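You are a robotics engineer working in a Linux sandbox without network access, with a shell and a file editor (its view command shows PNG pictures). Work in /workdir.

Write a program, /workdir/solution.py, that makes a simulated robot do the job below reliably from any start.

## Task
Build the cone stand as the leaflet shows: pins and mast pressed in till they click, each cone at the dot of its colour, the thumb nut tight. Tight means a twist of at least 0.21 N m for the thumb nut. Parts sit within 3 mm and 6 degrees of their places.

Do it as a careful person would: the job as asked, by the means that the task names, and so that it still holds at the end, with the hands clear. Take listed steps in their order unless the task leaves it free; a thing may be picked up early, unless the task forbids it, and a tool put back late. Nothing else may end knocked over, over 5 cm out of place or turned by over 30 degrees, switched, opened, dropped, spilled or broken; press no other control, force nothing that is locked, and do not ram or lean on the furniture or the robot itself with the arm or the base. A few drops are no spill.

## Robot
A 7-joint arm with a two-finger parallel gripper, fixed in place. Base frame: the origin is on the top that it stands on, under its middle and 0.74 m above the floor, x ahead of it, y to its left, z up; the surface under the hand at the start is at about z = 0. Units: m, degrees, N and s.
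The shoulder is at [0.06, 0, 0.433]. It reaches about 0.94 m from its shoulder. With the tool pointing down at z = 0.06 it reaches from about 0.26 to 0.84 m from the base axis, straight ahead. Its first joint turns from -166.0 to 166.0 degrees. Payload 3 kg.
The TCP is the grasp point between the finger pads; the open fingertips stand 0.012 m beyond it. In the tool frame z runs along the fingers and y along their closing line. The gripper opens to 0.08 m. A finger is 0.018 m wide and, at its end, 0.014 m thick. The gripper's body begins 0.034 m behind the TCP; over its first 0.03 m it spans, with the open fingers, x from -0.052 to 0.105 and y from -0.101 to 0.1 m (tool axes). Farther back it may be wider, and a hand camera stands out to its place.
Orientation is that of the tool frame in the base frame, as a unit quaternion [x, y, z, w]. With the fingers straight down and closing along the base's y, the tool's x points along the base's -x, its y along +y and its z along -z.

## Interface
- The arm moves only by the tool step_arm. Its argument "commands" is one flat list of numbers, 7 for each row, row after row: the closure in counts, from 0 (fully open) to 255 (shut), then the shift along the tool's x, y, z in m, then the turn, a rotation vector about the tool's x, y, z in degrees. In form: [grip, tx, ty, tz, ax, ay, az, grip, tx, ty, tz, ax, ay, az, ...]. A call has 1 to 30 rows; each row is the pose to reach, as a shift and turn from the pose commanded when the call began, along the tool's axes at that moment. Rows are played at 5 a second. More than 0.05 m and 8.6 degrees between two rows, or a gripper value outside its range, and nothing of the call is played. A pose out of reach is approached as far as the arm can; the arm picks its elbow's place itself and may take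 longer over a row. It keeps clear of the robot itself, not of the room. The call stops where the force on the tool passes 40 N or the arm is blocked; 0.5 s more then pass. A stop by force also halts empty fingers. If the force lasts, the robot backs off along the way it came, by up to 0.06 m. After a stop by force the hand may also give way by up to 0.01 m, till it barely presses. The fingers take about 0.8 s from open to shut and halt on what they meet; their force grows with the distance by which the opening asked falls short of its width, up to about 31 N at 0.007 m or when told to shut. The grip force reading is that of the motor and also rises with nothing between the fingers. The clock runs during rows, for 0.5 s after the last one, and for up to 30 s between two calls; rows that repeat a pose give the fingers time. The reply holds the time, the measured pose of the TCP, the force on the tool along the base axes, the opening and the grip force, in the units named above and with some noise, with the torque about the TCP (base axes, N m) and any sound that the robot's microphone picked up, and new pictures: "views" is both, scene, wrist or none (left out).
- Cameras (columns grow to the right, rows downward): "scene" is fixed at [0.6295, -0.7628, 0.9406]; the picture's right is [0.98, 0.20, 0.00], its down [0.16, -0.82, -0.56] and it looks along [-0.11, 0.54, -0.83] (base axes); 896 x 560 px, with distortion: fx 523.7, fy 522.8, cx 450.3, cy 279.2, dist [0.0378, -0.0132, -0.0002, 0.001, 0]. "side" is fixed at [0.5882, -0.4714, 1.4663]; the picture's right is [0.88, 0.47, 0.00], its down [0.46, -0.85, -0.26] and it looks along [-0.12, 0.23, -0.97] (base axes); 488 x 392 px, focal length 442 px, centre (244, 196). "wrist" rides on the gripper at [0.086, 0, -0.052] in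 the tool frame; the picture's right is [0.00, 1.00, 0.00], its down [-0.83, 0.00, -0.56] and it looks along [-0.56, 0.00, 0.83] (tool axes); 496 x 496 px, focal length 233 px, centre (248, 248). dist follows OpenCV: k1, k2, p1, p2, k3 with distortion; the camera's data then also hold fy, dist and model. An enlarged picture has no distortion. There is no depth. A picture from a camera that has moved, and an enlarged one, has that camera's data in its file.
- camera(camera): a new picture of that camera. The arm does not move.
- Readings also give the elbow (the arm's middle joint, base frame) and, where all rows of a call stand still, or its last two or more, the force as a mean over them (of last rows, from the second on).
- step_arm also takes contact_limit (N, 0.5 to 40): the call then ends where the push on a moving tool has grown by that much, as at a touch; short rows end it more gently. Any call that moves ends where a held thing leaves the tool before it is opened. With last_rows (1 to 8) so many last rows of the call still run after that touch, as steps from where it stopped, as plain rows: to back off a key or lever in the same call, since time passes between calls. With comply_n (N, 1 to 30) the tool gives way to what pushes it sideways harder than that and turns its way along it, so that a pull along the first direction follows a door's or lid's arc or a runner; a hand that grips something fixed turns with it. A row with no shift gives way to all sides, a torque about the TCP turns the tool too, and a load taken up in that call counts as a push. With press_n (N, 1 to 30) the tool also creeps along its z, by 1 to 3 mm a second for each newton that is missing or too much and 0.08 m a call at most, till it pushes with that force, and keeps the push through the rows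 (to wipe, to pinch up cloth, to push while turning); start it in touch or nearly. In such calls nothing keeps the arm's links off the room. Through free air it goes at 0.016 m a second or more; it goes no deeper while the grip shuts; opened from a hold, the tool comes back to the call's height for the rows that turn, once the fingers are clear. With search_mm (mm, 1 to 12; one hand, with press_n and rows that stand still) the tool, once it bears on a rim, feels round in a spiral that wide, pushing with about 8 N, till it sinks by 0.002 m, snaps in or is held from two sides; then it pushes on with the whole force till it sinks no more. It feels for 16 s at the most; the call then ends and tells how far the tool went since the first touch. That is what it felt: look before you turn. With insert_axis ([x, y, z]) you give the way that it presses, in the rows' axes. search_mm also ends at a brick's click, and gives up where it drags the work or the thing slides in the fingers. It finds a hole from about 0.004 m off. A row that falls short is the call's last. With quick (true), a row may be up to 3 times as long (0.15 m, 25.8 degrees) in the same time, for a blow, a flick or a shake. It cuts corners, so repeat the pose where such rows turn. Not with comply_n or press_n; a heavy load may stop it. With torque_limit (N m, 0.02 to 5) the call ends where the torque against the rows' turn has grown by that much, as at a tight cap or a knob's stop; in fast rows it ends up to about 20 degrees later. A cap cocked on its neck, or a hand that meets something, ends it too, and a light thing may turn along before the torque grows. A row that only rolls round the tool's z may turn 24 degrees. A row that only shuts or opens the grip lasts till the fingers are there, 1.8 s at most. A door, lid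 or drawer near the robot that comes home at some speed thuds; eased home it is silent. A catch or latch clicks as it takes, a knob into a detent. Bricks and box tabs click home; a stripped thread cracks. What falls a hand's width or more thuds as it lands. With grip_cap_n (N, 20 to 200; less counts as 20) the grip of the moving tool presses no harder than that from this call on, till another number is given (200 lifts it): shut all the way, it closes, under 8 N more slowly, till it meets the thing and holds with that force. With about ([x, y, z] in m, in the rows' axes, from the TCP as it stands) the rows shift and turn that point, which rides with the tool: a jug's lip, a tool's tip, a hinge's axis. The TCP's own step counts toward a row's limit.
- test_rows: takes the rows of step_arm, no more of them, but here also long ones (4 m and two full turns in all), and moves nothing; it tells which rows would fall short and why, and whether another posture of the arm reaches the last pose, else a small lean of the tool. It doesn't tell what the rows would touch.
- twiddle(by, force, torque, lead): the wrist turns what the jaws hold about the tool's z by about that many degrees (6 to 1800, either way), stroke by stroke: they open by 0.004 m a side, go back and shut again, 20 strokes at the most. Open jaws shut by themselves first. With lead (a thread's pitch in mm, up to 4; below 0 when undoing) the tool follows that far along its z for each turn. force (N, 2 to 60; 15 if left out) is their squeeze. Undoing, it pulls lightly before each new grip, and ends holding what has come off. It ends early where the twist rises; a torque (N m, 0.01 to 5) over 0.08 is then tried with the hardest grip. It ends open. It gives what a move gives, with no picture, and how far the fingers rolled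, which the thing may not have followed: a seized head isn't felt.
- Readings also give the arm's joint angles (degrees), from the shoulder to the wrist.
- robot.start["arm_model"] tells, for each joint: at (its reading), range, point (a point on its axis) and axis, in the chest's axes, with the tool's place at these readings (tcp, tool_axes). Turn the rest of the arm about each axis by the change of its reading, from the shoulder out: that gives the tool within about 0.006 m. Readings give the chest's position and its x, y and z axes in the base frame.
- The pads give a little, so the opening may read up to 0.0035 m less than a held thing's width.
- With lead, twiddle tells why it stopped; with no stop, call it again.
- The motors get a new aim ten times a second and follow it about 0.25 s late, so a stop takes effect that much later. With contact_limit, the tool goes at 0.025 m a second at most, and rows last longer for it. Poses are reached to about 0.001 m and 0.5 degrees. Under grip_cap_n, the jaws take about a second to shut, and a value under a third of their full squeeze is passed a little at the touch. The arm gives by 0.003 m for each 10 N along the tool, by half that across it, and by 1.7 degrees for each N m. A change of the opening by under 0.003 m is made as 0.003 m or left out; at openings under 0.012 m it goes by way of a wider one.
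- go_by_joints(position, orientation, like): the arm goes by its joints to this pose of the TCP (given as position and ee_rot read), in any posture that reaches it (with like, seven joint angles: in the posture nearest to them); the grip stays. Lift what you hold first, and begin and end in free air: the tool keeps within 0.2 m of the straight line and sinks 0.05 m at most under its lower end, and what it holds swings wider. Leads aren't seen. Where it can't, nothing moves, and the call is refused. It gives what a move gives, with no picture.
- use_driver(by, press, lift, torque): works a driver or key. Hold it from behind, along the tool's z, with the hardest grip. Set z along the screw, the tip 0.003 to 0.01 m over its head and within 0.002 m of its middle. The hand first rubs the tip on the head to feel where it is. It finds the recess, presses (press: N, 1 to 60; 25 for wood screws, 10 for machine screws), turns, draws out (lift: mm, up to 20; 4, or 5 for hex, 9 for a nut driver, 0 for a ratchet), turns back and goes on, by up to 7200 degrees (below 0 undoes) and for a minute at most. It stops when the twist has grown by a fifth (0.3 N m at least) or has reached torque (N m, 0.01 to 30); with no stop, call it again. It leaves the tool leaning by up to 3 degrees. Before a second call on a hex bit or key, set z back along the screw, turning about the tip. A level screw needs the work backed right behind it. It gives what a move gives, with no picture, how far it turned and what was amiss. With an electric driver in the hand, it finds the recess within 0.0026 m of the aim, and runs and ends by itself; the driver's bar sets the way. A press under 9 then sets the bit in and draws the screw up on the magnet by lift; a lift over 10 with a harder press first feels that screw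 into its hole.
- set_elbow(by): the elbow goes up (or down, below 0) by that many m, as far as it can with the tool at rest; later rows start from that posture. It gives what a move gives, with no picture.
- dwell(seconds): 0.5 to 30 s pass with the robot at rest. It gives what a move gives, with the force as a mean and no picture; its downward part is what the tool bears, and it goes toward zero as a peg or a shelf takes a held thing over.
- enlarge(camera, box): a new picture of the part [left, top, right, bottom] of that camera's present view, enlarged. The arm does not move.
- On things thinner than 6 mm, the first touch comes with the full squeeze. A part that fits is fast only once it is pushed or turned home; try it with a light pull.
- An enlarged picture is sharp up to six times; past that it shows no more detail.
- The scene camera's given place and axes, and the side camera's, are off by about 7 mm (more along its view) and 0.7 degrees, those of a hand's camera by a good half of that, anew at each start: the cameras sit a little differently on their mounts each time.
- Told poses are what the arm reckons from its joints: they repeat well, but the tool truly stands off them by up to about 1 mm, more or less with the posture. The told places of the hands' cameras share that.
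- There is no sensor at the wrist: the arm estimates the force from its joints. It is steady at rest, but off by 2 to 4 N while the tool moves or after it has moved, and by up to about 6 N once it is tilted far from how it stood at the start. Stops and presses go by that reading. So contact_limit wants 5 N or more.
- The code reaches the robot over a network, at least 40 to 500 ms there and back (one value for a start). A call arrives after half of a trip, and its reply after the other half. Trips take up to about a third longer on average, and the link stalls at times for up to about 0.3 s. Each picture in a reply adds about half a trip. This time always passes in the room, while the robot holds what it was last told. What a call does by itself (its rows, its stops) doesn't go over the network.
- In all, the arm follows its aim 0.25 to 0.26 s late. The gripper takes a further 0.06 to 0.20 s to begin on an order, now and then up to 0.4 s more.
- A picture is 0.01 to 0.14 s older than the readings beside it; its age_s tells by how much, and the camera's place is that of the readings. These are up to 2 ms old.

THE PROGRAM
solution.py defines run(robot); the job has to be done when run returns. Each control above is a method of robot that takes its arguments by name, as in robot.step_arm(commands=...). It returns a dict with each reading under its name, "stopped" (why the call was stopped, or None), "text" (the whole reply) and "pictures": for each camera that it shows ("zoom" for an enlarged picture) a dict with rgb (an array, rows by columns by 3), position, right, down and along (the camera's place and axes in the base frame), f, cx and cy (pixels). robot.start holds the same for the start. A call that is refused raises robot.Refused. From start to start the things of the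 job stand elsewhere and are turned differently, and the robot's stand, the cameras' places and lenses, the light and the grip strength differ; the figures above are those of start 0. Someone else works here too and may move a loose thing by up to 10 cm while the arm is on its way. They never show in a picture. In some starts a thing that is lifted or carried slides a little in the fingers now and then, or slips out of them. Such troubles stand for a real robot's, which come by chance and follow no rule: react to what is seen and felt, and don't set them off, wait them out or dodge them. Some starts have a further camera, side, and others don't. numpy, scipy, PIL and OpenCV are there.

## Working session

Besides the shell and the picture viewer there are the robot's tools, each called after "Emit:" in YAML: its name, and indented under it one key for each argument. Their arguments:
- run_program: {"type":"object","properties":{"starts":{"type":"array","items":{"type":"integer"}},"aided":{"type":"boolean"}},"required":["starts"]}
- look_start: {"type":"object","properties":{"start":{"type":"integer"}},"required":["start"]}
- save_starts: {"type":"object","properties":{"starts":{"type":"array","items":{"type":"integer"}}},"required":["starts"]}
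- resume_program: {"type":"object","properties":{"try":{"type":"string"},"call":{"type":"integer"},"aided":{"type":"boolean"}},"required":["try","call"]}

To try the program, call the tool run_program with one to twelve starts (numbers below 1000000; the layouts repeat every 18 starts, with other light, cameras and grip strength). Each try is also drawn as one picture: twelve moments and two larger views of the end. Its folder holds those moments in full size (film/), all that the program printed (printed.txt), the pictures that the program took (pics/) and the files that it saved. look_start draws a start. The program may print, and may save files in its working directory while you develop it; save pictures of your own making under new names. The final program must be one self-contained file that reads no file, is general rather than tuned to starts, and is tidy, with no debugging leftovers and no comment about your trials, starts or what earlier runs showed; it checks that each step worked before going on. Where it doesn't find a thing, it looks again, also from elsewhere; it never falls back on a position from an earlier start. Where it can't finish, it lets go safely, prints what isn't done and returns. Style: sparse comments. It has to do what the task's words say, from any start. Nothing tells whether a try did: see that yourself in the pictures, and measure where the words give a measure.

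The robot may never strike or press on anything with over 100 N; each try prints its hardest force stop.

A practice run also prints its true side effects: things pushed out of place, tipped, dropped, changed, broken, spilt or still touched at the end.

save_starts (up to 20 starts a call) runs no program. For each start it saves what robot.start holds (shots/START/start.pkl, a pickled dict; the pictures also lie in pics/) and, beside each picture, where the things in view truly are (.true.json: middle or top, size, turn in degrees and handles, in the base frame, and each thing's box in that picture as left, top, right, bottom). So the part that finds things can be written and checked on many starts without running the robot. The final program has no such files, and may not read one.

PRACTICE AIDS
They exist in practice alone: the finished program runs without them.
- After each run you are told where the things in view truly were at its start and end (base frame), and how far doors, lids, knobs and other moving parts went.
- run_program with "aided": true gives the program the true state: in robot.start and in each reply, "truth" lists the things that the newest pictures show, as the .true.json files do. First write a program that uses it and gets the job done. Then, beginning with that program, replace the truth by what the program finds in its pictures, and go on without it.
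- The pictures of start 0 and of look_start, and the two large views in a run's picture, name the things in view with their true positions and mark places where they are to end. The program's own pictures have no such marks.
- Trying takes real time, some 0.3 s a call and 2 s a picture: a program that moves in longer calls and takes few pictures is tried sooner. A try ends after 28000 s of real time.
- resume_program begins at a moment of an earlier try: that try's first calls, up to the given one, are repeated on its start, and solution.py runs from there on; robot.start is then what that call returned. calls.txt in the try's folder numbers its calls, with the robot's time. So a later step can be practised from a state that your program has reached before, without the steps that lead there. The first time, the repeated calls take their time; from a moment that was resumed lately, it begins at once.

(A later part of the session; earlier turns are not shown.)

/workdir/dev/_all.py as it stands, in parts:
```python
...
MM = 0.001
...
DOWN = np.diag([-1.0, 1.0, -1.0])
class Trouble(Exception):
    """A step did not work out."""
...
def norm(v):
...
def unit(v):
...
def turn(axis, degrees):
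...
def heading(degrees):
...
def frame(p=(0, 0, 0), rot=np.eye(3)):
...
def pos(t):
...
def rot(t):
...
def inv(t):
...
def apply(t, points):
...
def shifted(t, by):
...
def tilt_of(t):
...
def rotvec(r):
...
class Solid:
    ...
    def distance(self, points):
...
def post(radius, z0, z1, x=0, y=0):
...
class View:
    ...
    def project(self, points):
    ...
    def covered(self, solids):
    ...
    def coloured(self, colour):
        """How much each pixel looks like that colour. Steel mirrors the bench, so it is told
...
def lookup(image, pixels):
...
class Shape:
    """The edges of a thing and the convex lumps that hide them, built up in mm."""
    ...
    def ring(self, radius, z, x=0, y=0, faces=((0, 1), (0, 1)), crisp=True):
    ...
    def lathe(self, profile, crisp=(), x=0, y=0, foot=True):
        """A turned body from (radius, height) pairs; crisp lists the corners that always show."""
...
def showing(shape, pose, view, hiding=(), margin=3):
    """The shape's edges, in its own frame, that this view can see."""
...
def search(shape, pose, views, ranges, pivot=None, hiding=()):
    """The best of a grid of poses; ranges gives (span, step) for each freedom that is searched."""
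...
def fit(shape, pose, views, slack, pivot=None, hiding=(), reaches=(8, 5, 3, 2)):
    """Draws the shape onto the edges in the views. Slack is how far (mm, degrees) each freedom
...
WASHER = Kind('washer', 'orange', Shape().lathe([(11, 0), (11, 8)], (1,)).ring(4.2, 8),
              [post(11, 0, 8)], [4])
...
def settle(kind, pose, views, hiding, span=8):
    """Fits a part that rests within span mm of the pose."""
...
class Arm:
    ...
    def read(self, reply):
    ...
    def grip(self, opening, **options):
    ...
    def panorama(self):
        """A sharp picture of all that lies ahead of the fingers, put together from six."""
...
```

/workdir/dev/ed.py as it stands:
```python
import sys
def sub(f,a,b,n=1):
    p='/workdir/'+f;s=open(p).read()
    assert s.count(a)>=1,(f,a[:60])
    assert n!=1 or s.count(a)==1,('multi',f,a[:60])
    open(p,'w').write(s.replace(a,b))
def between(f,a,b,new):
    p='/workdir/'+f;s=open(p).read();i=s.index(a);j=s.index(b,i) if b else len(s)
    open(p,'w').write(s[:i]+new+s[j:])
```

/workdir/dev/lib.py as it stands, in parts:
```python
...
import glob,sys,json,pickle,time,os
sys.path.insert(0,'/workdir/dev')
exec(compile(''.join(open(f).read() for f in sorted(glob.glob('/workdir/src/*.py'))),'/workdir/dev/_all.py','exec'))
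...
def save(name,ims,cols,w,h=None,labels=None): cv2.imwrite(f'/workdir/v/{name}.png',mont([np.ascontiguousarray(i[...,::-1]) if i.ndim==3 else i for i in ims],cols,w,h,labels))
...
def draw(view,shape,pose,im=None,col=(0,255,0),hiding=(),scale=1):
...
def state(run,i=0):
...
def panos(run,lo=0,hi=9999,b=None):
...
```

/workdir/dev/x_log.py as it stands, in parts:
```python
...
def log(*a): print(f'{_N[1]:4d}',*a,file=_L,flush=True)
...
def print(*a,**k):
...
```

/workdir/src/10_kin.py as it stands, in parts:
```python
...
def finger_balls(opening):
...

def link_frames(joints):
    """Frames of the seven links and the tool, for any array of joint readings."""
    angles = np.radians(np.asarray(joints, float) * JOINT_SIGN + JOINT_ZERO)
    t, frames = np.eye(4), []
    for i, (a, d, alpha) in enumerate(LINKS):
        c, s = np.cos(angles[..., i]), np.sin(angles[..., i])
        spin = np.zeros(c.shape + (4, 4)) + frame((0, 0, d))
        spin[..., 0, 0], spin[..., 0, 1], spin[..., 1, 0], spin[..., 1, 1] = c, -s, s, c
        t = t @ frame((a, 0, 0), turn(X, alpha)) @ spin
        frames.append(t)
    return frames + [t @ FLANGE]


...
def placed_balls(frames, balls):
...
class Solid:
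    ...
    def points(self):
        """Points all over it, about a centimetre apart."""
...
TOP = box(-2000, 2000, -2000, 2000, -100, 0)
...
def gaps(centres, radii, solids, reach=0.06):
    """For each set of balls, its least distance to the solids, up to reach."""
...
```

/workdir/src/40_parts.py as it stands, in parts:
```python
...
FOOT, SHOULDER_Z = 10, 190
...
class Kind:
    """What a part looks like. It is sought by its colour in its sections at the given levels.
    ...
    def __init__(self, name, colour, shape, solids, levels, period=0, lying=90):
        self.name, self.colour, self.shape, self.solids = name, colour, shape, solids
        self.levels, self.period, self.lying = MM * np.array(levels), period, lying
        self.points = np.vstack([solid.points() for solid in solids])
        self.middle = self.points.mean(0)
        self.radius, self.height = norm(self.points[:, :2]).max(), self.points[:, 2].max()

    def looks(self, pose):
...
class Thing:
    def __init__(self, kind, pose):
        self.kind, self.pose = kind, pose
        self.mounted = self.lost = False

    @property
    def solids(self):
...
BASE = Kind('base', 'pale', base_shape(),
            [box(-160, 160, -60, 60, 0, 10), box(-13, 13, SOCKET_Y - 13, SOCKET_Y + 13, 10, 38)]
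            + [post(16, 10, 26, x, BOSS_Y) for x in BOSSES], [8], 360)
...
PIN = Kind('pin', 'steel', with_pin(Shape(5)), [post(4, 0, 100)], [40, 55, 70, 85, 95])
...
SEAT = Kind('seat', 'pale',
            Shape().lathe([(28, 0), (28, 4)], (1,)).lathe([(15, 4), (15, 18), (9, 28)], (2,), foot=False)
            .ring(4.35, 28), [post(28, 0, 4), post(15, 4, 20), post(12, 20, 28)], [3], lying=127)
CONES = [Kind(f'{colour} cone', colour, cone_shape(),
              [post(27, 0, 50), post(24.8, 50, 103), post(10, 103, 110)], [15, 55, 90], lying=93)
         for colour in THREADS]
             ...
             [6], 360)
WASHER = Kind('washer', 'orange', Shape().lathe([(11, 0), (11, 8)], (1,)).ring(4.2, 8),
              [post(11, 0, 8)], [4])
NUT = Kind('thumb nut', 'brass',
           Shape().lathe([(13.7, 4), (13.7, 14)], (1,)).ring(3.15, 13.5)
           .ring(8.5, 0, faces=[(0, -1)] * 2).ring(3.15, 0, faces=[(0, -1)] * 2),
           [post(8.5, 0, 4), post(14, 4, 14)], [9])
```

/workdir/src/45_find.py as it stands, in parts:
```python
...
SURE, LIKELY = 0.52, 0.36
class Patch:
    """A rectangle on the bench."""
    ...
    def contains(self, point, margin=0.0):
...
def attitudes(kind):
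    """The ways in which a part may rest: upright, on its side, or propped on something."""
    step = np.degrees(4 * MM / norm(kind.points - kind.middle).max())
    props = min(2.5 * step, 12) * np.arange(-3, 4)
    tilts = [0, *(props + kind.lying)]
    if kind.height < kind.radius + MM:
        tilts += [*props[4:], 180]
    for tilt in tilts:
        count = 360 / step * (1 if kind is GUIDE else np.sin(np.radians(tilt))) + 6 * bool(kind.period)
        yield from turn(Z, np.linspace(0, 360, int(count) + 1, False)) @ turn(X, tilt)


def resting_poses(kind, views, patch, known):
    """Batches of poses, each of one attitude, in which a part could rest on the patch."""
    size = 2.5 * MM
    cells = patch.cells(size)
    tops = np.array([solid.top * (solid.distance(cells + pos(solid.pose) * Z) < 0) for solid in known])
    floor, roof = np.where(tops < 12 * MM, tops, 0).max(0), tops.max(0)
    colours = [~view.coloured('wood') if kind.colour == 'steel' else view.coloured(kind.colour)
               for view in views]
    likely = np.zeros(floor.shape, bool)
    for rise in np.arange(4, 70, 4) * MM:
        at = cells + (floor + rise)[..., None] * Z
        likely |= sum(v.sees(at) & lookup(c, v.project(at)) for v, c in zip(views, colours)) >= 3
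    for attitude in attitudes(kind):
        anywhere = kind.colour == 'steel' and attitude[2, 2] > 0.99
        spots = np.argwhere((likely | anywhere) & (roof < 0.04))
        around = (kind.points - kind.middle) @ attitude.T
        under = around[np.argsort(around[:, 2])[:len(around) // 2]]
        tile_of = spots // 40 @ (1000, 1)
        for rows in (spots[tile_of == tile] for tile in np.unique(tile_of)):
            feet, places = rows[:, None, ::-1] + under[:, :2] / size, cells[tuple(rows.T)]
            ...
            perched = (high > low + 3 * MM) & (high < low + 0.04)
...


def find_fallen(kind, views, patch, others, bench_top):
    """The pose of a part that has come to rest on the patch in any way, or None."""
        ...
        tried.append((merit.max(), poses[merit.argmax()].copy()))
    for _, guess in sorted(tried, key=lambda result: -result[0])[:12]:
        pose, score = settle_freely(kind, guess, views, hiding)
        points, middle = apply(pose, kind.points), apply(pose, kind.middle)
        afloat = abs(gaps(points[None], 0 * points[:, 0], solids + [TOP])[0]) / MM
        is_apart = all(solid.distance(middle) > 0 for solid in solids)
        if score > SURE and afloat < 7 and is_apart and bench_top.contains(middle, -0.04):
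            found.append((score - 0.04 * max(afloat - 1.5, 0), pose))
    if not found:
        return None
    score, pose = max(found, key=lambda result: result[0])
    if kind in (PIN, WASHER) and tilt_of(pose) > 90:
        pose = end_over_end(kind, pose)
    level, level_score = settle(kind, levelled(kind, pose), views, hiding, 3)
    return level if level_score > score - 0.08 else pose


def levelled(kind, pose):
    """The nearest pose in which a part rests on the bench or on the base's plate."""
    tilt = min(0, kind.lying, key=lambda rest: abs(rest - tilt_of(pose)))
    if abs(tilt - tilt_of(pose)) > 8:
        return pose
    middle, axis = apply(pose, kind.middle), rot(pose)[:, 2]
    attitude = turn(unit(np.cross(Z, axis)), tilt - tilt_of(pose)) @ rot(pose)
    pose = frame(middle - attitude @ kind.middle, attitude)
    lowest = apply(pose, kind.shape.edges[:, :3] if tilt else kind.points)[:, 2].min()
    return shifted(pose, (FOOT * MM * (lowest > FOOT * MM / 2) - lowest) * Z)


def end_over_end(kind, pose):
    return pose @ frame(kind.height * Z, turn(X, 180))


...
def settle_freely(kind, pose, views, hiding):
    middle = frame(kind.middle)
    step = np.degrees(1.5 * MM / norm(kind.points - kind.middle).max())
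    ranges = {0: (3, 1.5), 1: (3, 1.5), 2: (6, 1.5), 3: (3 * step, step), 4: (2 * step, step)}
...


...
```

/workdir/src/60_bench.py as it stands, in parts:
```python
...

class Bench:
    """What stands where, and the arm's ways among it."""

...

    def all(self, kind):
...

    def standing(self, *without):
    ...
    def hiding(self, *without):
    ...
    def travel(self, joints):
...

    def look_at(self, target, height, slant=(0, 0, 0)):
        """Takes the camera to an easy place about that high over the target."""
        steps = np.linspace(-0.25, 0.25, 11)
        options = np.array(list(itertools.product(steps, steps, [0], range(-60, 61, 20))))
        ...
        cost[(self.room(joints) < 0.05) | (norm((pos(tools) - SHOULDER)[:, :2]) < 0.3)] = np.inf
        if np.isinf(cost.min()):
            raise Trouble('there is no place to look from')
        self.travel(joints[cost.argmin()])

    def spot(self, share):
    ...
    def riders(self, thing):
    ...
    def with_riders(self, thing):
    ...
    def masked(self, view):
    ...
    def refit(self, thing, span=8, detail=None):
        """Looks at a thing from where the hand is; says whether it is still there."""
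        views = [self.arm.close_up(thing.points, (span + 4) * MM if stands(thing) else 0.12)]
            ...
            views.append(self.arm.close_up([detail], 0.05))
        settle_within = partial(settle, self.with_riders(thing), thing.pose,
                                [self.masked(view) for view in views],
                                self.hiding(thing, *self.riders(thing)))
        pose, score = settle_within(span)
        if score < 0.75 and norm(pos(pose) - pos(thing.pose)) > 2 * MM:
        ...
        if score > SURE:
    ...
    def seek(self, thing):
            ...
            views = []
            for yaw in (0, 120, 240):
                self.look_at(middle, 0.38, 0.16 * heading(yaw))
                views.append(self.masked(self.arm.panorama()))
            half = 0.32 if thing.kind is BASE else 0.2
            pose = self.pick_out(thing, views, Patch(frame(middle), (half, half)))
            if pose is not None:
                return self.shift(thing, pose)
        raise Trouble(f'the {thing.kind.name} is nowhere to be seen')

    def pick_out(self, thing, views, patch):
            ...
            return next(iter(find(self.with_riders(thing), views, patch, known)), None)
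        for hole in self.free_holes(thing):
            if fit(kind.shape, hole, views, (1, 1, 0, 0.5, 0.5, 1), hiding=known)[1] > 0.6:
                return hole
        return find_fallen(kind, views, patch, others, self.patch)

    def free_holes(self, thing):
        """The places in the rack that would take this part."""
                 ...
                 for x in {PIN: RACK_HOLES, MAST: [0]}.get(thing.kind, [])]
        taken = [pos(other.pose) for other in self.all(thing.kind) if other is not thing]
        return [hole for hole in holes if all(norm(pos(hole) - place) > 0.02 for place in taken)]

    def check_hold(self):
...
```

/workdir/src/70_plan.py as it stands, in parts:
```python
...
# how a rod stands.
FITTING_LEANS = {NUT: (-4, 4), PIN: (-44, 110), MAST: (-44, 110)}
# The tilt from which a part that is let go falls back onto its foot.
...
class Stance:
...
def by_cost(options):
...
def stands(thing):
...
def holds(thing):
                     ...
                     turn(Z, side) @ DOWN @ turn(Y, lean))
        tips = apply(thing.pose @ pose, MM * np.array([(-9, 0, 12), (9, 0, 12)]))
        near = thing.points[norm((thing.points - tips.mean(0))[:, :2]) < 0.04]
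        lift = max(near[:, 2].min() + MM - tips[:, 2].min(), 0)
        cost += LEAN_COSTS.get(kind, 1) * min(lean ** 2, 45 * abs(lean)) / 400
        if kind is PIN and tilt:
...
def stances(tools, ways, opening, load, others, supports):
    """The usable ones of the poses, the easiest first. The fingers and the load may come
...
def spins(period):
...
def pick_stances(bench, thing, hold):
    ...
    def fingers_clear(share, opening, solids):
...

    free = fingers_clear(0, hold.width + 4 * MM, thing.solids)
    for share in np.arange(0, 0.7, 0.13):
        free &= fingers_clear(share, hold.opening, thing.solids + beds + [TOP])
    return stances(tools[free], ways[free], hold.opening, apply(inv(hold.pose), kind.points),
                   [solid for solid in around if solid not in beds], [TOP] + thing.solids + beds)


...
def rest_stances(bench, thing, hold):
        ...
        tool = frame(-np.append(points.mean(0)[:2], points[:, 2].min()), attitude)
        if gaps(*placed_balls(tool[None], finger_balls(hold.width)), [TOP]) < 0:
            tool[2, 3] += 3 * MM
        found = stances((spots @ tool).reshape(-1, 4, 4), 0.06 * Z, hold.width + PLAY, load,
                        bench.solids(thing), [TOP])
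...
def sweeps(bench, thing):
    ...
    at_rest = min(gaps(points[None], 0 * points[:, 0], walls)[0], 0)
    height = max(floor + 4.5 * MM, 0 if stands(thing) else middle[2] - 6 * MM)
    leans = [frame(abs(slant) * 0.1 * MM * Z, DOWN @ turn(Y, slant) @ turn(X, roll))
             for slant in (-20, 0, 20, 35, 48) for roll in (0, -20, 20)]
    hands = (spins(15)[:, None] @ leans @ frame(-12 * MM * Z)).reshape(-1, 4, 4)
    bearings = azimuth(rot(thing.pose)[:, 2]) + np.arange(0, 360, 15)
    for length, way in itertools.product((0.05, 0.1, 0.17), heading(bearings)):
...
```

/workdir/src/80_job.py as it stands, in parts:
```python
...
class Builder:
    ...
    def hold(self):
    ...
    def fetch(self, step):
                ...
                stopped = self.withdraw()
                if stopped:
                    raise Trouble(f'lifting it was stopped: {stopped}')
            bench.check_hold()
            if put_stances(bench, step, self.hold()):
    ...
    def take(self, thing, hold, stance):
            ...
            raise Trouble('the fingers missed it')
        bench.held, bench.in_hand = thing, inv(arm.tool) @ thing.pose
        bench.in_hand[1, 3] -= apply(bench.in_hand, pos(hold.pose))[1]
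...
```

```bash
cd /workdir && cp -r src dev/src_018 && cat > /tmp/e.py <<'EOF'
import sys;sys.path.insert(0,'/workdir/dev')
from ed import sub,between
sub('src/10_kin.py','''def link_frames(joints):''','''def tip_height(tools, opening):
    """How high the lowest corner of the fingertips is."""
    corner = np.array([9 * MM, opening / 2 + 14 * MM])
    return tools[..., 2, 3] + 12 * MM * tools[..., 2, 2] - abs(tools[..., 2, :2]) @ corner


def link_frames(joints):''')
# levelling by size
sub('src/45_find.py','''    tilt = min(0, kind.lying, key=lambda rest: abs(rest - tilt_of(pose)))
    if abs(tilt - tilt_of(pose)) > 8:
        return pose
''','''    tilt = min(0, kind.lying, 180, key=lambda rest: abs(rest - tilt_of(pose)))
    if abs(tilt - tilt_of(pose)) > max(np.degrees(6 * MM / kind.reach), 8):
        return pose
''')
sub('src/45_find.py','np.degrees(4 * MM / norm(kind.points - kind.middle).max())','np.degrees(4 * MM / kind.reach)')
sub('src/45_find.py','np.degrees(1.5 * MM / norm(kind.points - kind.middle).max())','np.degrees(1.5 * MM / kind.reach)')
sub('src/40_parts.py','''        self.middle = self.points.mean(0)
''','''        self.middle = self.points.mean(0)
        self.reach = norm(self.points - self.middle).max()
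''')
sub('src/40_parts.py','''        self.mounted = self.lost = False
''','''        self.mounted = self.lost = False
        self.failed_grips = []
''')
# seek
sub('src/60_bench.py','''            for yaw in (0, 120, 240):
                self.look_at(middle, 0.38, 0.16 * heading(yaw))
                views.append(self.masked(self.arm.panorama()))
            half = 0.32 if thing.kind is BASE else 0.2
            pose = self.pick_out(thing, views, Patch(frame(middle), (half, half)))
''','''            for yaw in (0, 120, 240):
                joints = self.viewpoint(middle, 0.38, 0.16 * heading(yaw))
                if joints is not None:
                    self.travel(joints)
                    views.append(self.masked(self.arm.panorama()))
            patch = Patch(frame(middle), [0.32 if thing.kind is BASE else 0.2] * 2)
            pose = self.pick_out(thing, views, patch) if views else None
''')
sub('src/60_bench.py','''    def look_at(self, target, height, slant=(0, 0, 0)):
        """Takes the camera to an easy place about that high over the target."""
''','''    def viewpoint(self, target, height, slant):
        """An easy posture with the camera about that high over the target, or None."""
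''')
sub('src/60_bench.py','''        if np.isinf(cost.min()):
            raise Trouble('there is no place to look from')
        self.travel(joints[cost.argmin()])
''','''        return joints[cost.argmin()] if np.isfinite(cost.min()) else None

    def look_at(self, target, height, slant=(0, 0, 0)):
        joints = self.viewpoint(target, height, slant)
        if joints is None:
            raise Trouble('there is no place to look from')
        self.travel(joints)
''')
sub('src/60_bench.py','''        for hole in self.free_holes(thing):
            if fit(kind.shape, hole, views, (1, 1, 0, 0.5, 0.5, 1), hiding=known)[1] > 0.6:
                return hole
        return find_fallen(kind, views, patch, others, self.patch)
''','''        for place in self.free_holes(thing) + self.free_seats(thing):
            if fit(kind.shape, place, views, (1, 1, 0, 0.5, 0.5, 1), hiding=known)[1] > 0.6:
                return place
        return find_fallen(kind, views, patch, others, self.patch)

    def free_seats(self, thing):
        """The places on the stand that would take this part, if it is a cone."""
        seats = [shifted(seat.pose, 4 * MM * Z) for seat in self.all(SEAT) if seat.mounted]
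        cones = [other for other in self.standing(thing) if other.kind in CONES]
        return vacant(seats, cones) if thing.kind in CONES else []
''')
sub('src/60_bench.py','''        taken = [pos(other.pose) for other in self.all(thing.kind) if other is not thing]
        return [hole for hole in holes if all(norm(pos(hole) - place) > 0.02 for place in taken)]
''','''        return vacant(holes, [other for other in self.all(thing.kind) if other is not thing])
''')
sub('src/60_bench.py','''class Bench:
''','''def vacant(places, things):
    return [place for place in places
            if all(norm(pos(place) - pos(thing.pose)) > 0.02 for thing in things)]


class Bench:
''')
# hidden thing counts as unmoved
sub('src/60_bench.py','''        settle_within = partial(settle, self.with_riders(thing), thing.pose,
                                [self.masked(view) for view in views],
                                self.hiding(thing, *self.riders(thing)))
''','''        kind, hiding = self.with_riders(thing), self.hiding(thing, *self.riders(thing))
        views = [view for view in map(self.masked, views)
                 if len(showing(kind.shape, thing.pose, view, hiding)[0]) > 15]
        if not views:
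            return True
        settle_within = partial(settle, kind, thing.pose, views, hiding)
''')
sub('src/60_bench.py','says whether it is still there."""','says whether it may still be there."""')
# grips
sub('src/70_plan.py','FITTING_LEANS = {NUT: (-4, 4), PIN','FITTING_LEANS = {NUT: (-4, 4), SEAT: (-60, 60), PIN')
sub('src/70_plan.py','''        tips = apply(thing.pose @ pose, MM * np.array([(-9, 0, 12), (9, 0, 12)]))
        near = thing.points[norm((thing.points - tips.mean(0))[:, :2]) < 0.04]
        lift = max(near[:, 2].min() + MM - tips[:, 2].min(), 0)
''','''        tip = apply(thing.pose @ pose, 12 * MM * Z)
        near = thing.points[norm((thing.points - tip)[:, :2]) < 0.04]
        lift = max(near[:, 2].min() + MM - tip_height(thing.pose @ pose, 0), 0)
''')
sub('src/70_plan.py','''    free = fingers_clear(0, hold.width + 4 * MM, thing.solids)
    for share in np.arange(0, 0.7, 0.13):
        free &= fingers_clear(share, hold.opening, thing.solids + beds + [TOP])
    return stances(tools[free], ways[free], hold.opening, apply(inv(hold.pose), kind.points),
                   [solid for solid in around if solid not in beds], [TOP] + thing.solids + beds)
''','''    lifts = np.maximum(MM - tip_height(tools, hold.opening), 0)
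    tools = shifted(tools, lifts[:, None] * Z)
    free = (lifts < 0.12 * hold.width) & fingers_clear(0, hold.width + 4 * MM, thing.solids)
    for share in np.arange(0, 0.7, 0.13):
        free &= fingers_clear(share, hold.opening, thing.solids + beds)
    found = stances(tools[free], ways[free], hold.opening, apply(inv(hold.pose), kind.points),
                    [solid for solid in around if solid not in beds], [TOP] + thing.solids + beds)
    for stance, failed in itertools.product(found, thing.failed_grips):
        off = inv(failed) @ stance.tool
        stance.cost += 8 * (norm(pos(off)) < 0.015 and norm(rotvec(rot(off))) < 18)
    return by_cost(found)
''')
sub('src/70_plan.py','''        if gaps(*placed_balls(tool[None], finger_balls(hold.width)), [TOP]) < 0:
            tool[2, 3] += 3 * MM
''','''        tool = shifted(tool, max(-tip_height(tool, hold.width), 0) * Z)
''')
sub('src/70_plan.py','''    height = max(floor + 4.5 * MM, 0 if stands(thing) else middle[2] - 6 * MM)
    leans = [frame(abs(slant) * 0.1 * MM * Z, DOWN @ turn(Y, slant) @ turn(X, roll))
             for slant in (-20, 0, 20, 35, 48) for roll in (0, -20, 20)]
    hands = (spins(15)[:, None] @ leans @ frame(-12 * MM * Z)).reshape(-1, 4, 4)
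''','''    height = max(floor + 3 * MM, 0 if stands(thing) else middle[2] - 8 * MM)
    leans = [frame(rot=DOWN @ turn(Y, slant) @ turn(X, roll))
             for slant in (-20, 0, 20, 35, 48) for roll in (0, -20, 20)]
    hands = (spins(15)[:, None] @ leans @ frame(-12 * MM * Z)).reshape(-1, 4, 4)
    hands = shifted(hands, -tip_height(hands, 0)[:, None] * Z)
''')
between('src/80_job.py','''            if stopped:
                raise Trouble(f'the hand did not get to it: {stopped}')
''','''        bench.held, bench.in_hand = thing''','''            if stopped and (share or norm(pos(arm.tool) - pos(goal)) > 0.12 * hold.width):
                thing.failed_grips.append(stance.tool)
                raise Trouble(f'the hand did not get to it: {stopped}')
        arm.grip(0)
        if abs(arm.opening - hold.width) > 5 * MM:
            arm.grip(hold.opening)
            thing.failed_grips.append(stance.tool)
            raise Trouble('the fingers missed it')
''')
EOF
python /tmp/e.py && cat > /tmp/t.py <<'EOF'
exec(open('/workdir/dev/lib.py').read())
for run,calls in [('018_start407',(727,775,823,868,918,967,1017,1067,1101,1152)),('018_start367',(562,))]:
  for n in calls:
    b=state(run,n);th=b.things[b.tag];V=panos(run,n,n+31,b)[:3];t=time.time()
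    last=th.points.mean(0)*(1,1,0)
    p=b.pick_out(th,V,Patch(frame(last),(.2,.2)))
    print(run,n,len(V),None if p is None else (apply(p,th.kind.middle)/MM,tilt_of(p)),round(time.time()-t))
EOF
python /tmp/t.py
```

```text
018_start407 727 3 (array([434.4608, 294.9163,   4.6669]), np.float64(12.468472856991552)) 5
018_start407 775 3 (array([434.2094, 295.1867,   4.212 ]), np.float64(9.026236313244064)) 5
018_start407 823 3 (array([434.008 , 294.7117,   4.6475]), np.float64(8.917824584894984)) 5
018_start407 868 3 (array([433.9297, 295.3774,   4.    ]), np.float64(2.2013203161913267e-15)) 5
018_start407 918 3 (array([434.1546, 294.9642,   4.    ]), np.float64(1.7314719311216687e-15)) 5
018_start407 967 3 (array([434.0731, 295.3705,   4.    ]), np.float64(1.5088876675024878e-15)) 5
018_start407 1017 3 (array([479.7769, 294.6574,  15.4098]), np.float64(79.20331171306185)) 4
018_start407 1067 3 (array([423.24  , 312.0462,   4.    ]), np.float64(1.6096523660494414e-15)) 5
018_start407 1101 3 (array([423.1584, 312.3375,   4.0396]), np.float64(10.279872449355047)) 5
018_start407 1152 3 (array([423.0052, 312.587 ,   4.    ]), np.float64(1.501197589576969e-15)) 5
018_start367 562 3 (array([ 588.282 , -164.0612,   88.7143]), np.float64(0.0)) 0
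```

```bash
cd /workdir && cat > /tmp/t.py <<'EOF'
exec(open('/workdir/dev/lib.py').read())
run='018_start407';ims=[]
for n in (727,1017,1101):
    b=state(run,n);th=b.things[b.tag];V=panos(run,n,n+31,b)[:3]
    last=th.points.mean(0)*(1,1,0)
    p=b.pick_out(th,V,Patch(frame(last),(.2,.2)));H=b.hiding(th)
    tr=frame((.434,.295,0)) if n<1000 else frame((.423,.3125,0))
    print(n,'free',fit(WASHER.shape,p,V,[0]*6,None,H,(2,))[1],'level',settle(WASHER,tr,V,H,3)[1],[(np.round(pos(q)/MM,1),round(s,2)) for q,s in (settle(WASHER,tr,[v],H,3) for v in V)])
    for P in [p]+[tr]*(n==1017):
      for v in V:
        im=draw(v,WASHER.shape,P,hiding=H,scale=3);u=(v.project(pos(P))*3).astype(int);ims.append(im[max(u[1]-150,0):u[1]+150,max(u[0]-150,0):u[0]+150])
save('a',ims,6,260,260)
EOF
python /tmp/t.py
```

```text
727 free 0.41702273524481637 level 0.5234203198860684 [(array([434.2, 294.5,   0. ]), 0.69), (array([434.6, 295.2,   0. ]), 0.67), (array([433.4, 296.1,   0. ]), 0.57)]
1017 free 0.4172438488945152 level 0.0719523786622697 [(array([421.9, 311.9,   0. ]), 0.1), (array([422.5, 314.6,   0. ]), 0.06), (array([422.5, 312.7,   0. ]), 0.06)]
1101 free 0.4576418294906071 level 0.5329936464920381 [(array([423.3, 312.1,   0. ]), 0.65), (array([423.7, 312.8,   0. ]), 0.73), (array([421.9, 313.8,   0. ]), 0.62)]
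```

View /workdir/v/a.png

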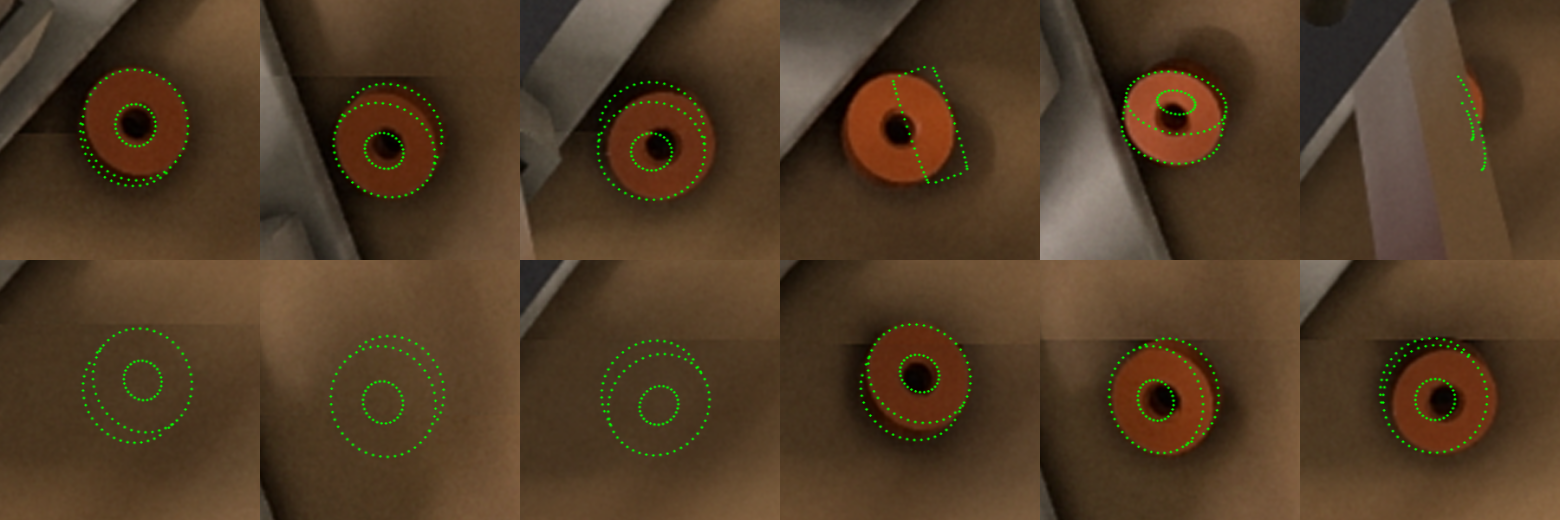

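```bash
cd /workdir && cat > /tmp/e.py <<'EOF'
import sys;sys.path.insert(0,'/workdir/dev')
from ed import sub,between
sub('src/40_parts.py','''WASHER = Kind('washer', 'orange', Shape().lathe([(11, 0), (11, 8)], (1,)).ring(4.2, 8),
              [post(11, 0, 8)], [4])''','''UNDERSIDE = [(0, -1)] * 2
WASHER = Kind('washer', 'orange',
              Shape().lathe([(11, 0), (11, 8)], (0, 1)).ring(4.2, 8).ring(4.2, 0, faces=UNDERSIDE),
              [post(11, 0, 8)], [4])''')
sub('src/40_parts.py','''.ring(8.5, 0, faces=[(0, -1)] * 2).ring(3.15, 0, faces=[(0, -1)] * 2)''','''.ring(8.5, 0, faces=UNDERSIDE).ring(3.15, 0, faces=UNDERSIDE)''')
between('src/45_find.py','''    for _, guess in sorted(tried, key=lambda result: -result[0])[:12]:''','''def end_over_end''','''    for _, guess in sorted(tried, key=lambda result: -result[0])[:12]:
        pose, score = settle_freely(kind, guess, views, hiding)
        level = levelled(kind, pose)
        if level is not None:
            level, level_score = settle(kind, level, views, hiding, 3)
            if level_score + 0.08 > score:
                pose, score = level, level_score + 0.08
        points, middle = apply(pose, kind.points), apply(pose, kind.middle)
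        afloat = abs(gaps(points[None], 0 * points[:, 0], solids + [TOP])[0]) / MM
        is_apart = all(solid.distance(middle) > 0 for solid in solids)
        if score > SURE and afloat < 7 and is_apart and bench_top.contains(middle, -0.04):
            found.append((score - 0.04 * max(afloat - 1.5, 0), pose))
    if not found:
        return None
    pose = max(found, key=lambda result: result[0])[1]
    return end_over_end(kind, pose) if kind in (PIN, WASHER) and tilt_of(pose) > 90 else pose


def levelled(kind, pose):
    """The pose near this one in which a part rests on the bench or the base's plate, if any."""
    tilt = min(0, kind.lying, 180, key=lambda rest: abs(rest - tilt_of(pose)))
    if abs(tilt - tilt_of(pose)) > max(np.degrees(6 * MM / kind.reach), 8):
        return None
    middle, axis = apply(pose, kind.middle), rot(pose)[:, 2]
    attitude = turn(unit(np.cross(Z, axis)), tilt - tilt_of(pose)) @ rot(pose)
    pose = frame(middle - attitude @ kind.middle, attitude)
    lowest = apply(pose, kind.shape.edges[:, :3] if tilt else kind.points)[:, 2].min()
    return shifted(pose, (FOOT * MM * (lowest > FOOT * MM / 2) - lowest) * Z)


''')
EOF
python /tmp/e.py && cat > dev/t_seek.py <<'EOF'
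exec(open('/workdir/dev/lib.py').read())
def one(a):
    run,n,was=a
    b=state(run,n);th=b.things[b.tag];V=panos(run,n,n+34,b)[:3];t=time.time()
    last=th.points.mean(0)*(1,1,0)
    if th.kind is BASE or not V: return None
    p=b.pick_out(th,V,Patch(frame(last),(.2,.2)))
    now=None if p is None else np.append(apply(p,th.kind.middle)/MM,tilt_of(p)).round(0)
    same=was is not None and now is not None and abs(now-was).max()<3
    return 'same' if same else f'{run} {n} {th.kind.name} now {now} was {was}'
J=[]
for run in sorted(r for r in os.listdir('/workdir/runs') if r[:3]>=sys.argv[1]):
    L=[l for l in open(f'/workdir/runs/{run}/log.txt') if re.search('SEEK|FOUND',l)]
    for l,m in zip(L,L[1:]+['']):
        if 'SEEK' in l and os.path.exists(f'/workdir/runs/{run}/fits/s{int(l.split()[0]):04d}.pkl'):
            was=np.array([float(x) for x in re.findall(r'-?[\d.]+',m.split('[')[1])]).round(0) if 'FOUND' in m else None
            if was is not None or not J or J[-1][0]!=run or J[-1][2] is not None: J.append((run,int(l.split()[0]),was))
from multiprocessing import Pool
with Pool(2) as p: R=[r for r in p.map(one,J) if r]
print(R.count('same'),'same');print('\n'.join(r for r in R if r!='same'))
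EOF
timeout 570 python dev/t_seek.py 017
```

```text
(no output)
```

```bash
cd /workdir; ps aux | grep t_seek | head -5; sed -i 's/^with Pool(2) as p: R=.*/with Pool(2) as p:\n    R=[]\n    for r in p.imap(one,J):\n        if r: R.append(r);print(r if r!="same" else ".",end="\\n" if r!="same" else "",flush=True)/; $d' dev/t_seek.py; echo "print(len(J),R.count('same'))" >> dev/t_seek.py; timeout 200 python dev/t_seek.py 018
```

```text
agent     3332  0.0  0.0   4320  2628 ?        S    21:44   0:00 grep t_seek
..018_start326 350 seat now None was [  6. 664.  13.   0.]
......
```

```bash
cd /workdir && sed -i "s/return 'same' if same else/return f'same {th.kind.name[:4]} {time.time()-t:.0f}s' if same else/" dev/t_seek.py && timeout 575 python dev/t_seek.py 018 | tr '\n' ';'
```

```text
same pin 39s;same seat 22s;018_start326 350 seat now None was [  6. 664.  13.   0.];same thum 6s;same thum 6s;same seat 23s;same yell 18s;same thum 6s;same yell 18s;same mast 115s;same thre 55s;same pin 22s;same seat 22s;same seat 23s;same seat 24s;018_start367 562 green cone now [ 588. -164.   89.    0.] was None;same pin 18s;same seat 28s;same seat 23s;same red  12s;same pin 25s;same pin 21s;same seat 20s;same seat 35s;018_start407 727 washer now [434. 295.   4.   0.] was [434. 295.   5.  12.];018_start407 775 washer now [434. 295.   4.   0.] was [434. 295.   4.   9.];018_start407 823 washer now [434. 295.   4.   0.] was [434. 295.   5.   9.];018_start407 868 washer now [434. 295.   4.   0.] was [434. 296.   5.  10.];018_start407 918 washer now [434. 295.   4.   0.] was [434. 295.   4.   9.];018_start407 967 washer now [434. 295.   4.   0.] was [434. 295.   4.   9.];018_start407 1017 washer now None was [480. 295.  15.  79.];018_start407 1067 washer now [423. 312.   4.   0.] was [423.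 313.   5.  22.];018_start407 1101 washer now [423. 312.   4.   0.] was [423. 312.   4.  10.];018_start407 1152 washer now [423. 313.   4.   0.] was [423. 312.   4.  15.];same pin 42s;same seat 24s;same seat 24s;same blue 21s;same blue 23s;same blue 23s;44 0;
```

```bash
cd /workdir && cat > /tmp/e.py <<'EOF'
import sys;sys.path.insert(0,'/workdir/dev')
from ed import sub,between
between('src/45_find.py','''    colours = [~view.coloured('wood') if''','''    for attitude in attitudes(kind):''','''    likely = may_hold(kind, cells + floor[..., None] * Z, views, known)
''')
sub('src/45_find.py','''def resting_poses(kind, views, patch, known):''','''def may_hold(kind, spots, views, known):
    """The spots over which two views show a part's colour while the others are obstructed."""
    points = spots + MM * np.arange(4, 70, 4)[:, None, None, None] * Z
    shown, denied = 0, False
    for view in views:
        colour = ~view.coloured('wood') if kind.colour == 'steel' else view.coloured(kind.colour)
        pixels, sees = view.project(points), view.sees(points)
        shown = shown + (sees & lookup(colour, pixels))
        denied = denied | (sees & ~lookup(colour | view.covered(known), pixels))
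    return np.any((shown >= 2) & ~denied, 0)


def resting_poses(kind, views, patch, known):''')
EOF
python /tmp/e.py; cat > /tmp/t.py <<'EOF'
exec(open('/workdir/dev/lib.py').read())
import cProfile,pstats
for run,n in [('018_start407',1017),('018_start347',602)]:
    n=min((int(f[-8:-4]) for f in glob.glob(f'/workdir/runs/{run}/fits/s*.pkl')),key=lambda m:abs(m-n-4))
    b=state(run,n);th=b.things[b.tag];V=panos(run,n,n+31,b)[:3];t=time.time()
    last=th.points.mean(0)*(1,1,0);pr=cProfile.Profile();pr.enable()
    p=b.pick_out(th,V,Patch(frame(last),(.2,.2)));pr.disable()
    print(run,n,len(V),None if p is None else (apply(p,th.kind.middle)/MM,tilt_of(p)),round(time.time()-t))
pstats.Stats(pr).sort_stats('cumtime').print_stats(12)
EOF
python /tmp/t.py | cut -c1-130
```

```text
018_start407 1017 3 (array([482.1863, 290.8017,   4.    ]), np.float64(1.219682186412354e-15)) 6
018_start347 611 3 (array([627.1374,  40.4597,   7.1324]), np.float64(89.99999999999999)) 171
         43080803 function calls (43076414 primitive calls) in 171.473 seconds

   Ordered by: cumulative time
   List reduced from 255 to 12 due to restriction <12>

   ncalls  tottime  percall  cumtime  percall filename:lineno(function)
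        1    0.011    0.011  171.472  171.472 /workdir/dev/_all.py:1546(pick_out)
        1    0.192    0.192  171.402  171.402 /workdir/dev/_all.py:981(find_fallen)
51037/46648    0.306    0.000  138.700    0.003 {built-in method builtins.sum}
   116920    0.320    0.000  131.839    0.001 /workdir/dev/_all.py:988(<genexpr>)
    87690   31.806    0.000  131.494    0.001 /workdir/dev/_all.py:1024(evidence)
    88056   18.223    0.000   47.922    0.001 /workdir/dev/_all.py:509(outline)
   267809   32.205    0.000   32.482    0.000 /workdir/dev/_all.py:364(project)
    29231   10.855    0.000   29.649    0.001 /workdir/dev/_all.py:960(resting_poses)
    87690    1.531    0.000   16.425    0.000 /workdir/dev/_all.py:975(<genexpr>)
  2251680   16.024    0.000   16.024    0.000 {method 'reduce' of 'numpy.ufunc' objects}
    59512   10.034    0.000   13.412    0.000 /workdir/dev/_all.py:448(lookup)
```

```bash
cd /workdir && (python dev/t_seek.py 017 > /tmp/seek.txt 2>&1; python dev/t_plan.py > /tmp/plan.txt 2>&1; python dev/t_fall.py "range(100)" > /tmp/fall.txt 2>&1; echo done)
```

```text
Still running in the background as job /tmp/bash_jobs.1000/4d43dff89c4f (pid 3511).
```

```bash
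grep -v "^same" /tmp/seek.txt | grep -v washer; grep -c ^same /tmp/seek.txt; cat /tmp/plan.txt | tr '\n' ';'
```

```text
017_start217 482 seat now [ 94. 521.  15. 180.] was [ 95. 521.  17. 177.]
017_start217 555 seat now [ 95. 526.  15. 180.] was [ 95. 526.  17. 177.]
017_start276 438 seat now None was [529. 177.  13.   0.]
017_start297 612 seat now [ 544. -228.   23.    0.] was [1067. -328.  125.  106.]
018_start326 350 seat now None was [  6. 664.  13.   0.]
018_start367 562 green cone now [ 588. -164.   89.    0.] was None
57cat: /tmp/plan.txt: No such file or directory
```

```bash
sleep 240; cat /tmp/plan.txt | tr '\n' ';'; echo; wc -l /tmp/fall.txt; grep -E "!" /tmp/fall.txt
```

```text
 0  60s; 1  53s; 2  51s; 3  pin:-24:9+1  80s; 4  57s; 5 early blue early gree early wash 70s; 6  55s; 7  59s; 8  60s; 9  65s;10  57s;11  61s;12  seat:32:10+6  69s;13  52s;14  48s;15  52s;16  48s;17  48s;
34 /tmp/fall.txt
 15 14 wash t0 [0.45 0.27 0.01] NONE![0.45 0.27 0.01] 10s
 18 14 wash t0 [ 0.5  -0.16  0.01] NONE![ 0.5  -0.16  0.01] 3s
 26 13 thre t0 [0.55 0.3  0.02] aside-red () NONE![0.56 0.26 0.01] 27s
 33 14 wash t0 [0.41 0.33 0.01] NONE![0.41 0.33 0.01] 3s
```

```bash
cd /workdir && awk 'length>100 {print FILENAME":"FNR": "length}' src/*.py | wc -l; awk 'length>100 {print FILENAME":"FNR":"$0}' src/*.py; cat > dev/unused.py <<'EOF'
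import ast,re,collections
s=open('/workdir/dev/_all.py').read();t=ast.parse(s)
words=collections.Counter(re.findall(r'[A-Za-z_]\w*',re.sub(r'""".*?"""|#[^\n]*','',s,flags=re.S)))
for n in ast.walk(t):
    if isinstance(n,(ast.FunctionDef,ast.ClassDef)) and words[n.name]<2: print('def',n.name)
    if isinstance(n,ast.Attribute) and isinstance(n.ctx,ast.Store) and words[n.attr]<2: print('attr',n.attr)
    if isinstance(n,ast.FunctionDef):
        st={x.id for x in ast.walk(n) if isinstance(x,ast.Name) and isinstance(x.ctx,ast.Store)}|{a.arg for a in n.args.args}
        ld={x.id for x in ast.walk(n) if isinstance(x,ast.Name) and isinstance(x.ctx,ast.Load)}
        if st-ld-{'_','self'}: print('local',n.name,st-ld-{'_','self'})
for n in t.body:
    if isinstance(n,ast.Assign):
        for x in ast.walk(n.targets[0]):
            if isinstance(x,ast.Name) and words[x.id]<2: print('const',x.id)
EOF
cat src/*.py > dev/_all.py; python dev/unused.py
```

```text
24
src/10_kin.py:153:        around = heading(np.arange(0, 360, 30)) if self.is_round else np.sign(heading([45, 135, 225, 315]))
src/30_shape.py:38:                self.line(*ends, np.eye(3)[j] * (2 * one - 1), np.eye(3)[k] * (2 * two - 1), axis != 2)
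src/30_shape.py:70:                for out in heading(azimuth(offset) + np.degrees(np.arccos(cosine)) * np.array([-1, 1])):
src/30_shape.py:165:                           0.4 * step * view.f / max(view.depth(pos(pose)), 0.05)) for view in views)
src/40_parts.py:125:            Shape().lathe([(28, 0), (28, 4)], (1,)).lathe([(15, 4), (15, 18), (9, 28)], (2,), foot=False)
src/40_parts.py:131:             [box(-12, 12, -12, 12, 0, 20), box(-8, 8, -44, -12, 0, 9), box(-130, 130, -60, -44, 0, 9)],
src/45_find.py:25:    wood = np.any([(lookup(v.coloured('wood'), v.project(cells)) > 0) & v.sees(cells) for v in views], 0)
src/45_find.py:78:        found += [(m, x, y, yaw + yaw_of(patch.pose)) for m, (x, y, _) in zip(merit[peaks], cells[peaks])]
src/45_find.py:101:        poses = [search(kind.shape, pose, views, {0: (60, 3), 1: (9, 3), 5: (3, 0.75)}, hiding=known)
src/45_find.py:131:        count = 360 / step * (1 if kind is GUIDE else np.sin(np.radians(tilt))) + 6 * bool(kind.period)
src/45_find.py:151:    tops = np.array([solid.top * (solid.distance(cells + pos(solid.pose) * Z) < 0) for solid in known])
src/45_find.py:227:    return fit(kind.looks(pose), pose, views, (3, 3, 3, 6, 6, 6), pose @ middle, hiding, (6, 4, 3, 2))
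src/50_arm.py:98:        pixels = (lens['cx'], lens['cy']) + lens['f'] * local[:, :2] / np.maximum(local[:, 2:], 0.01)
src/50_arm.py:109:        tiles = [[self.enlarged(col * side, row * side, side) for col in range(3)] for row in range(2)]
src/60_bench.py:89:        pictures = [reply['pictures']['scene'] for reply in (arm.robot.start, arm.robot.camera(camera='scene'))]
src/60_bench.py:90:        self.patch = find_bench([View(picture, gain=View(picture).balance()) for picture in pictures])
src/60_bench.py:140:            joints, cost = easy_posture(looking_at(target, target + heights * (Z - 0.35 * heading(yaws)), yaws))
src/60_bench.py:206:            if thing.kind.colour == 'steel' or thing.kind is LEAFLET or thing.mounted or thing is self.held:
src/60_bench.py:208:            points = np.vstack([0.6 * solid.points() + 0.4 * pos(solid.pose) for solid in thing.solids])
src/60_bench.py:209:            seen = view.sees(points, 4) & unhidden(points, view.eye, self.hiding(thing) + ROBOT_TRUNK)
src/60_bench.py:210:            if seen.mean() > 0.5 and lookup(view.coloured(thing.kind.colour), view.project(points[seen])).mean() < 0.5:
src/60_bench.py:220:        tiles = [self.spot(share) for share in itertools.product((-0.7, -0.25, 0.25, 0.7), (-0.5, 0.5))]
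src/70_plan.py:190:        steps += [Step(thing, Thing(thing.kind, upright(*spot, yaw_of(thing.pose))), (0, 0, 0), [], 0)
src/70_plan.py:291:        found = stances(shifted(hands, behind * (1, 1, 0) + height * Z), push, 0, None, around, [TOP])
def swing
def run
local carry_out {'bench'}
```

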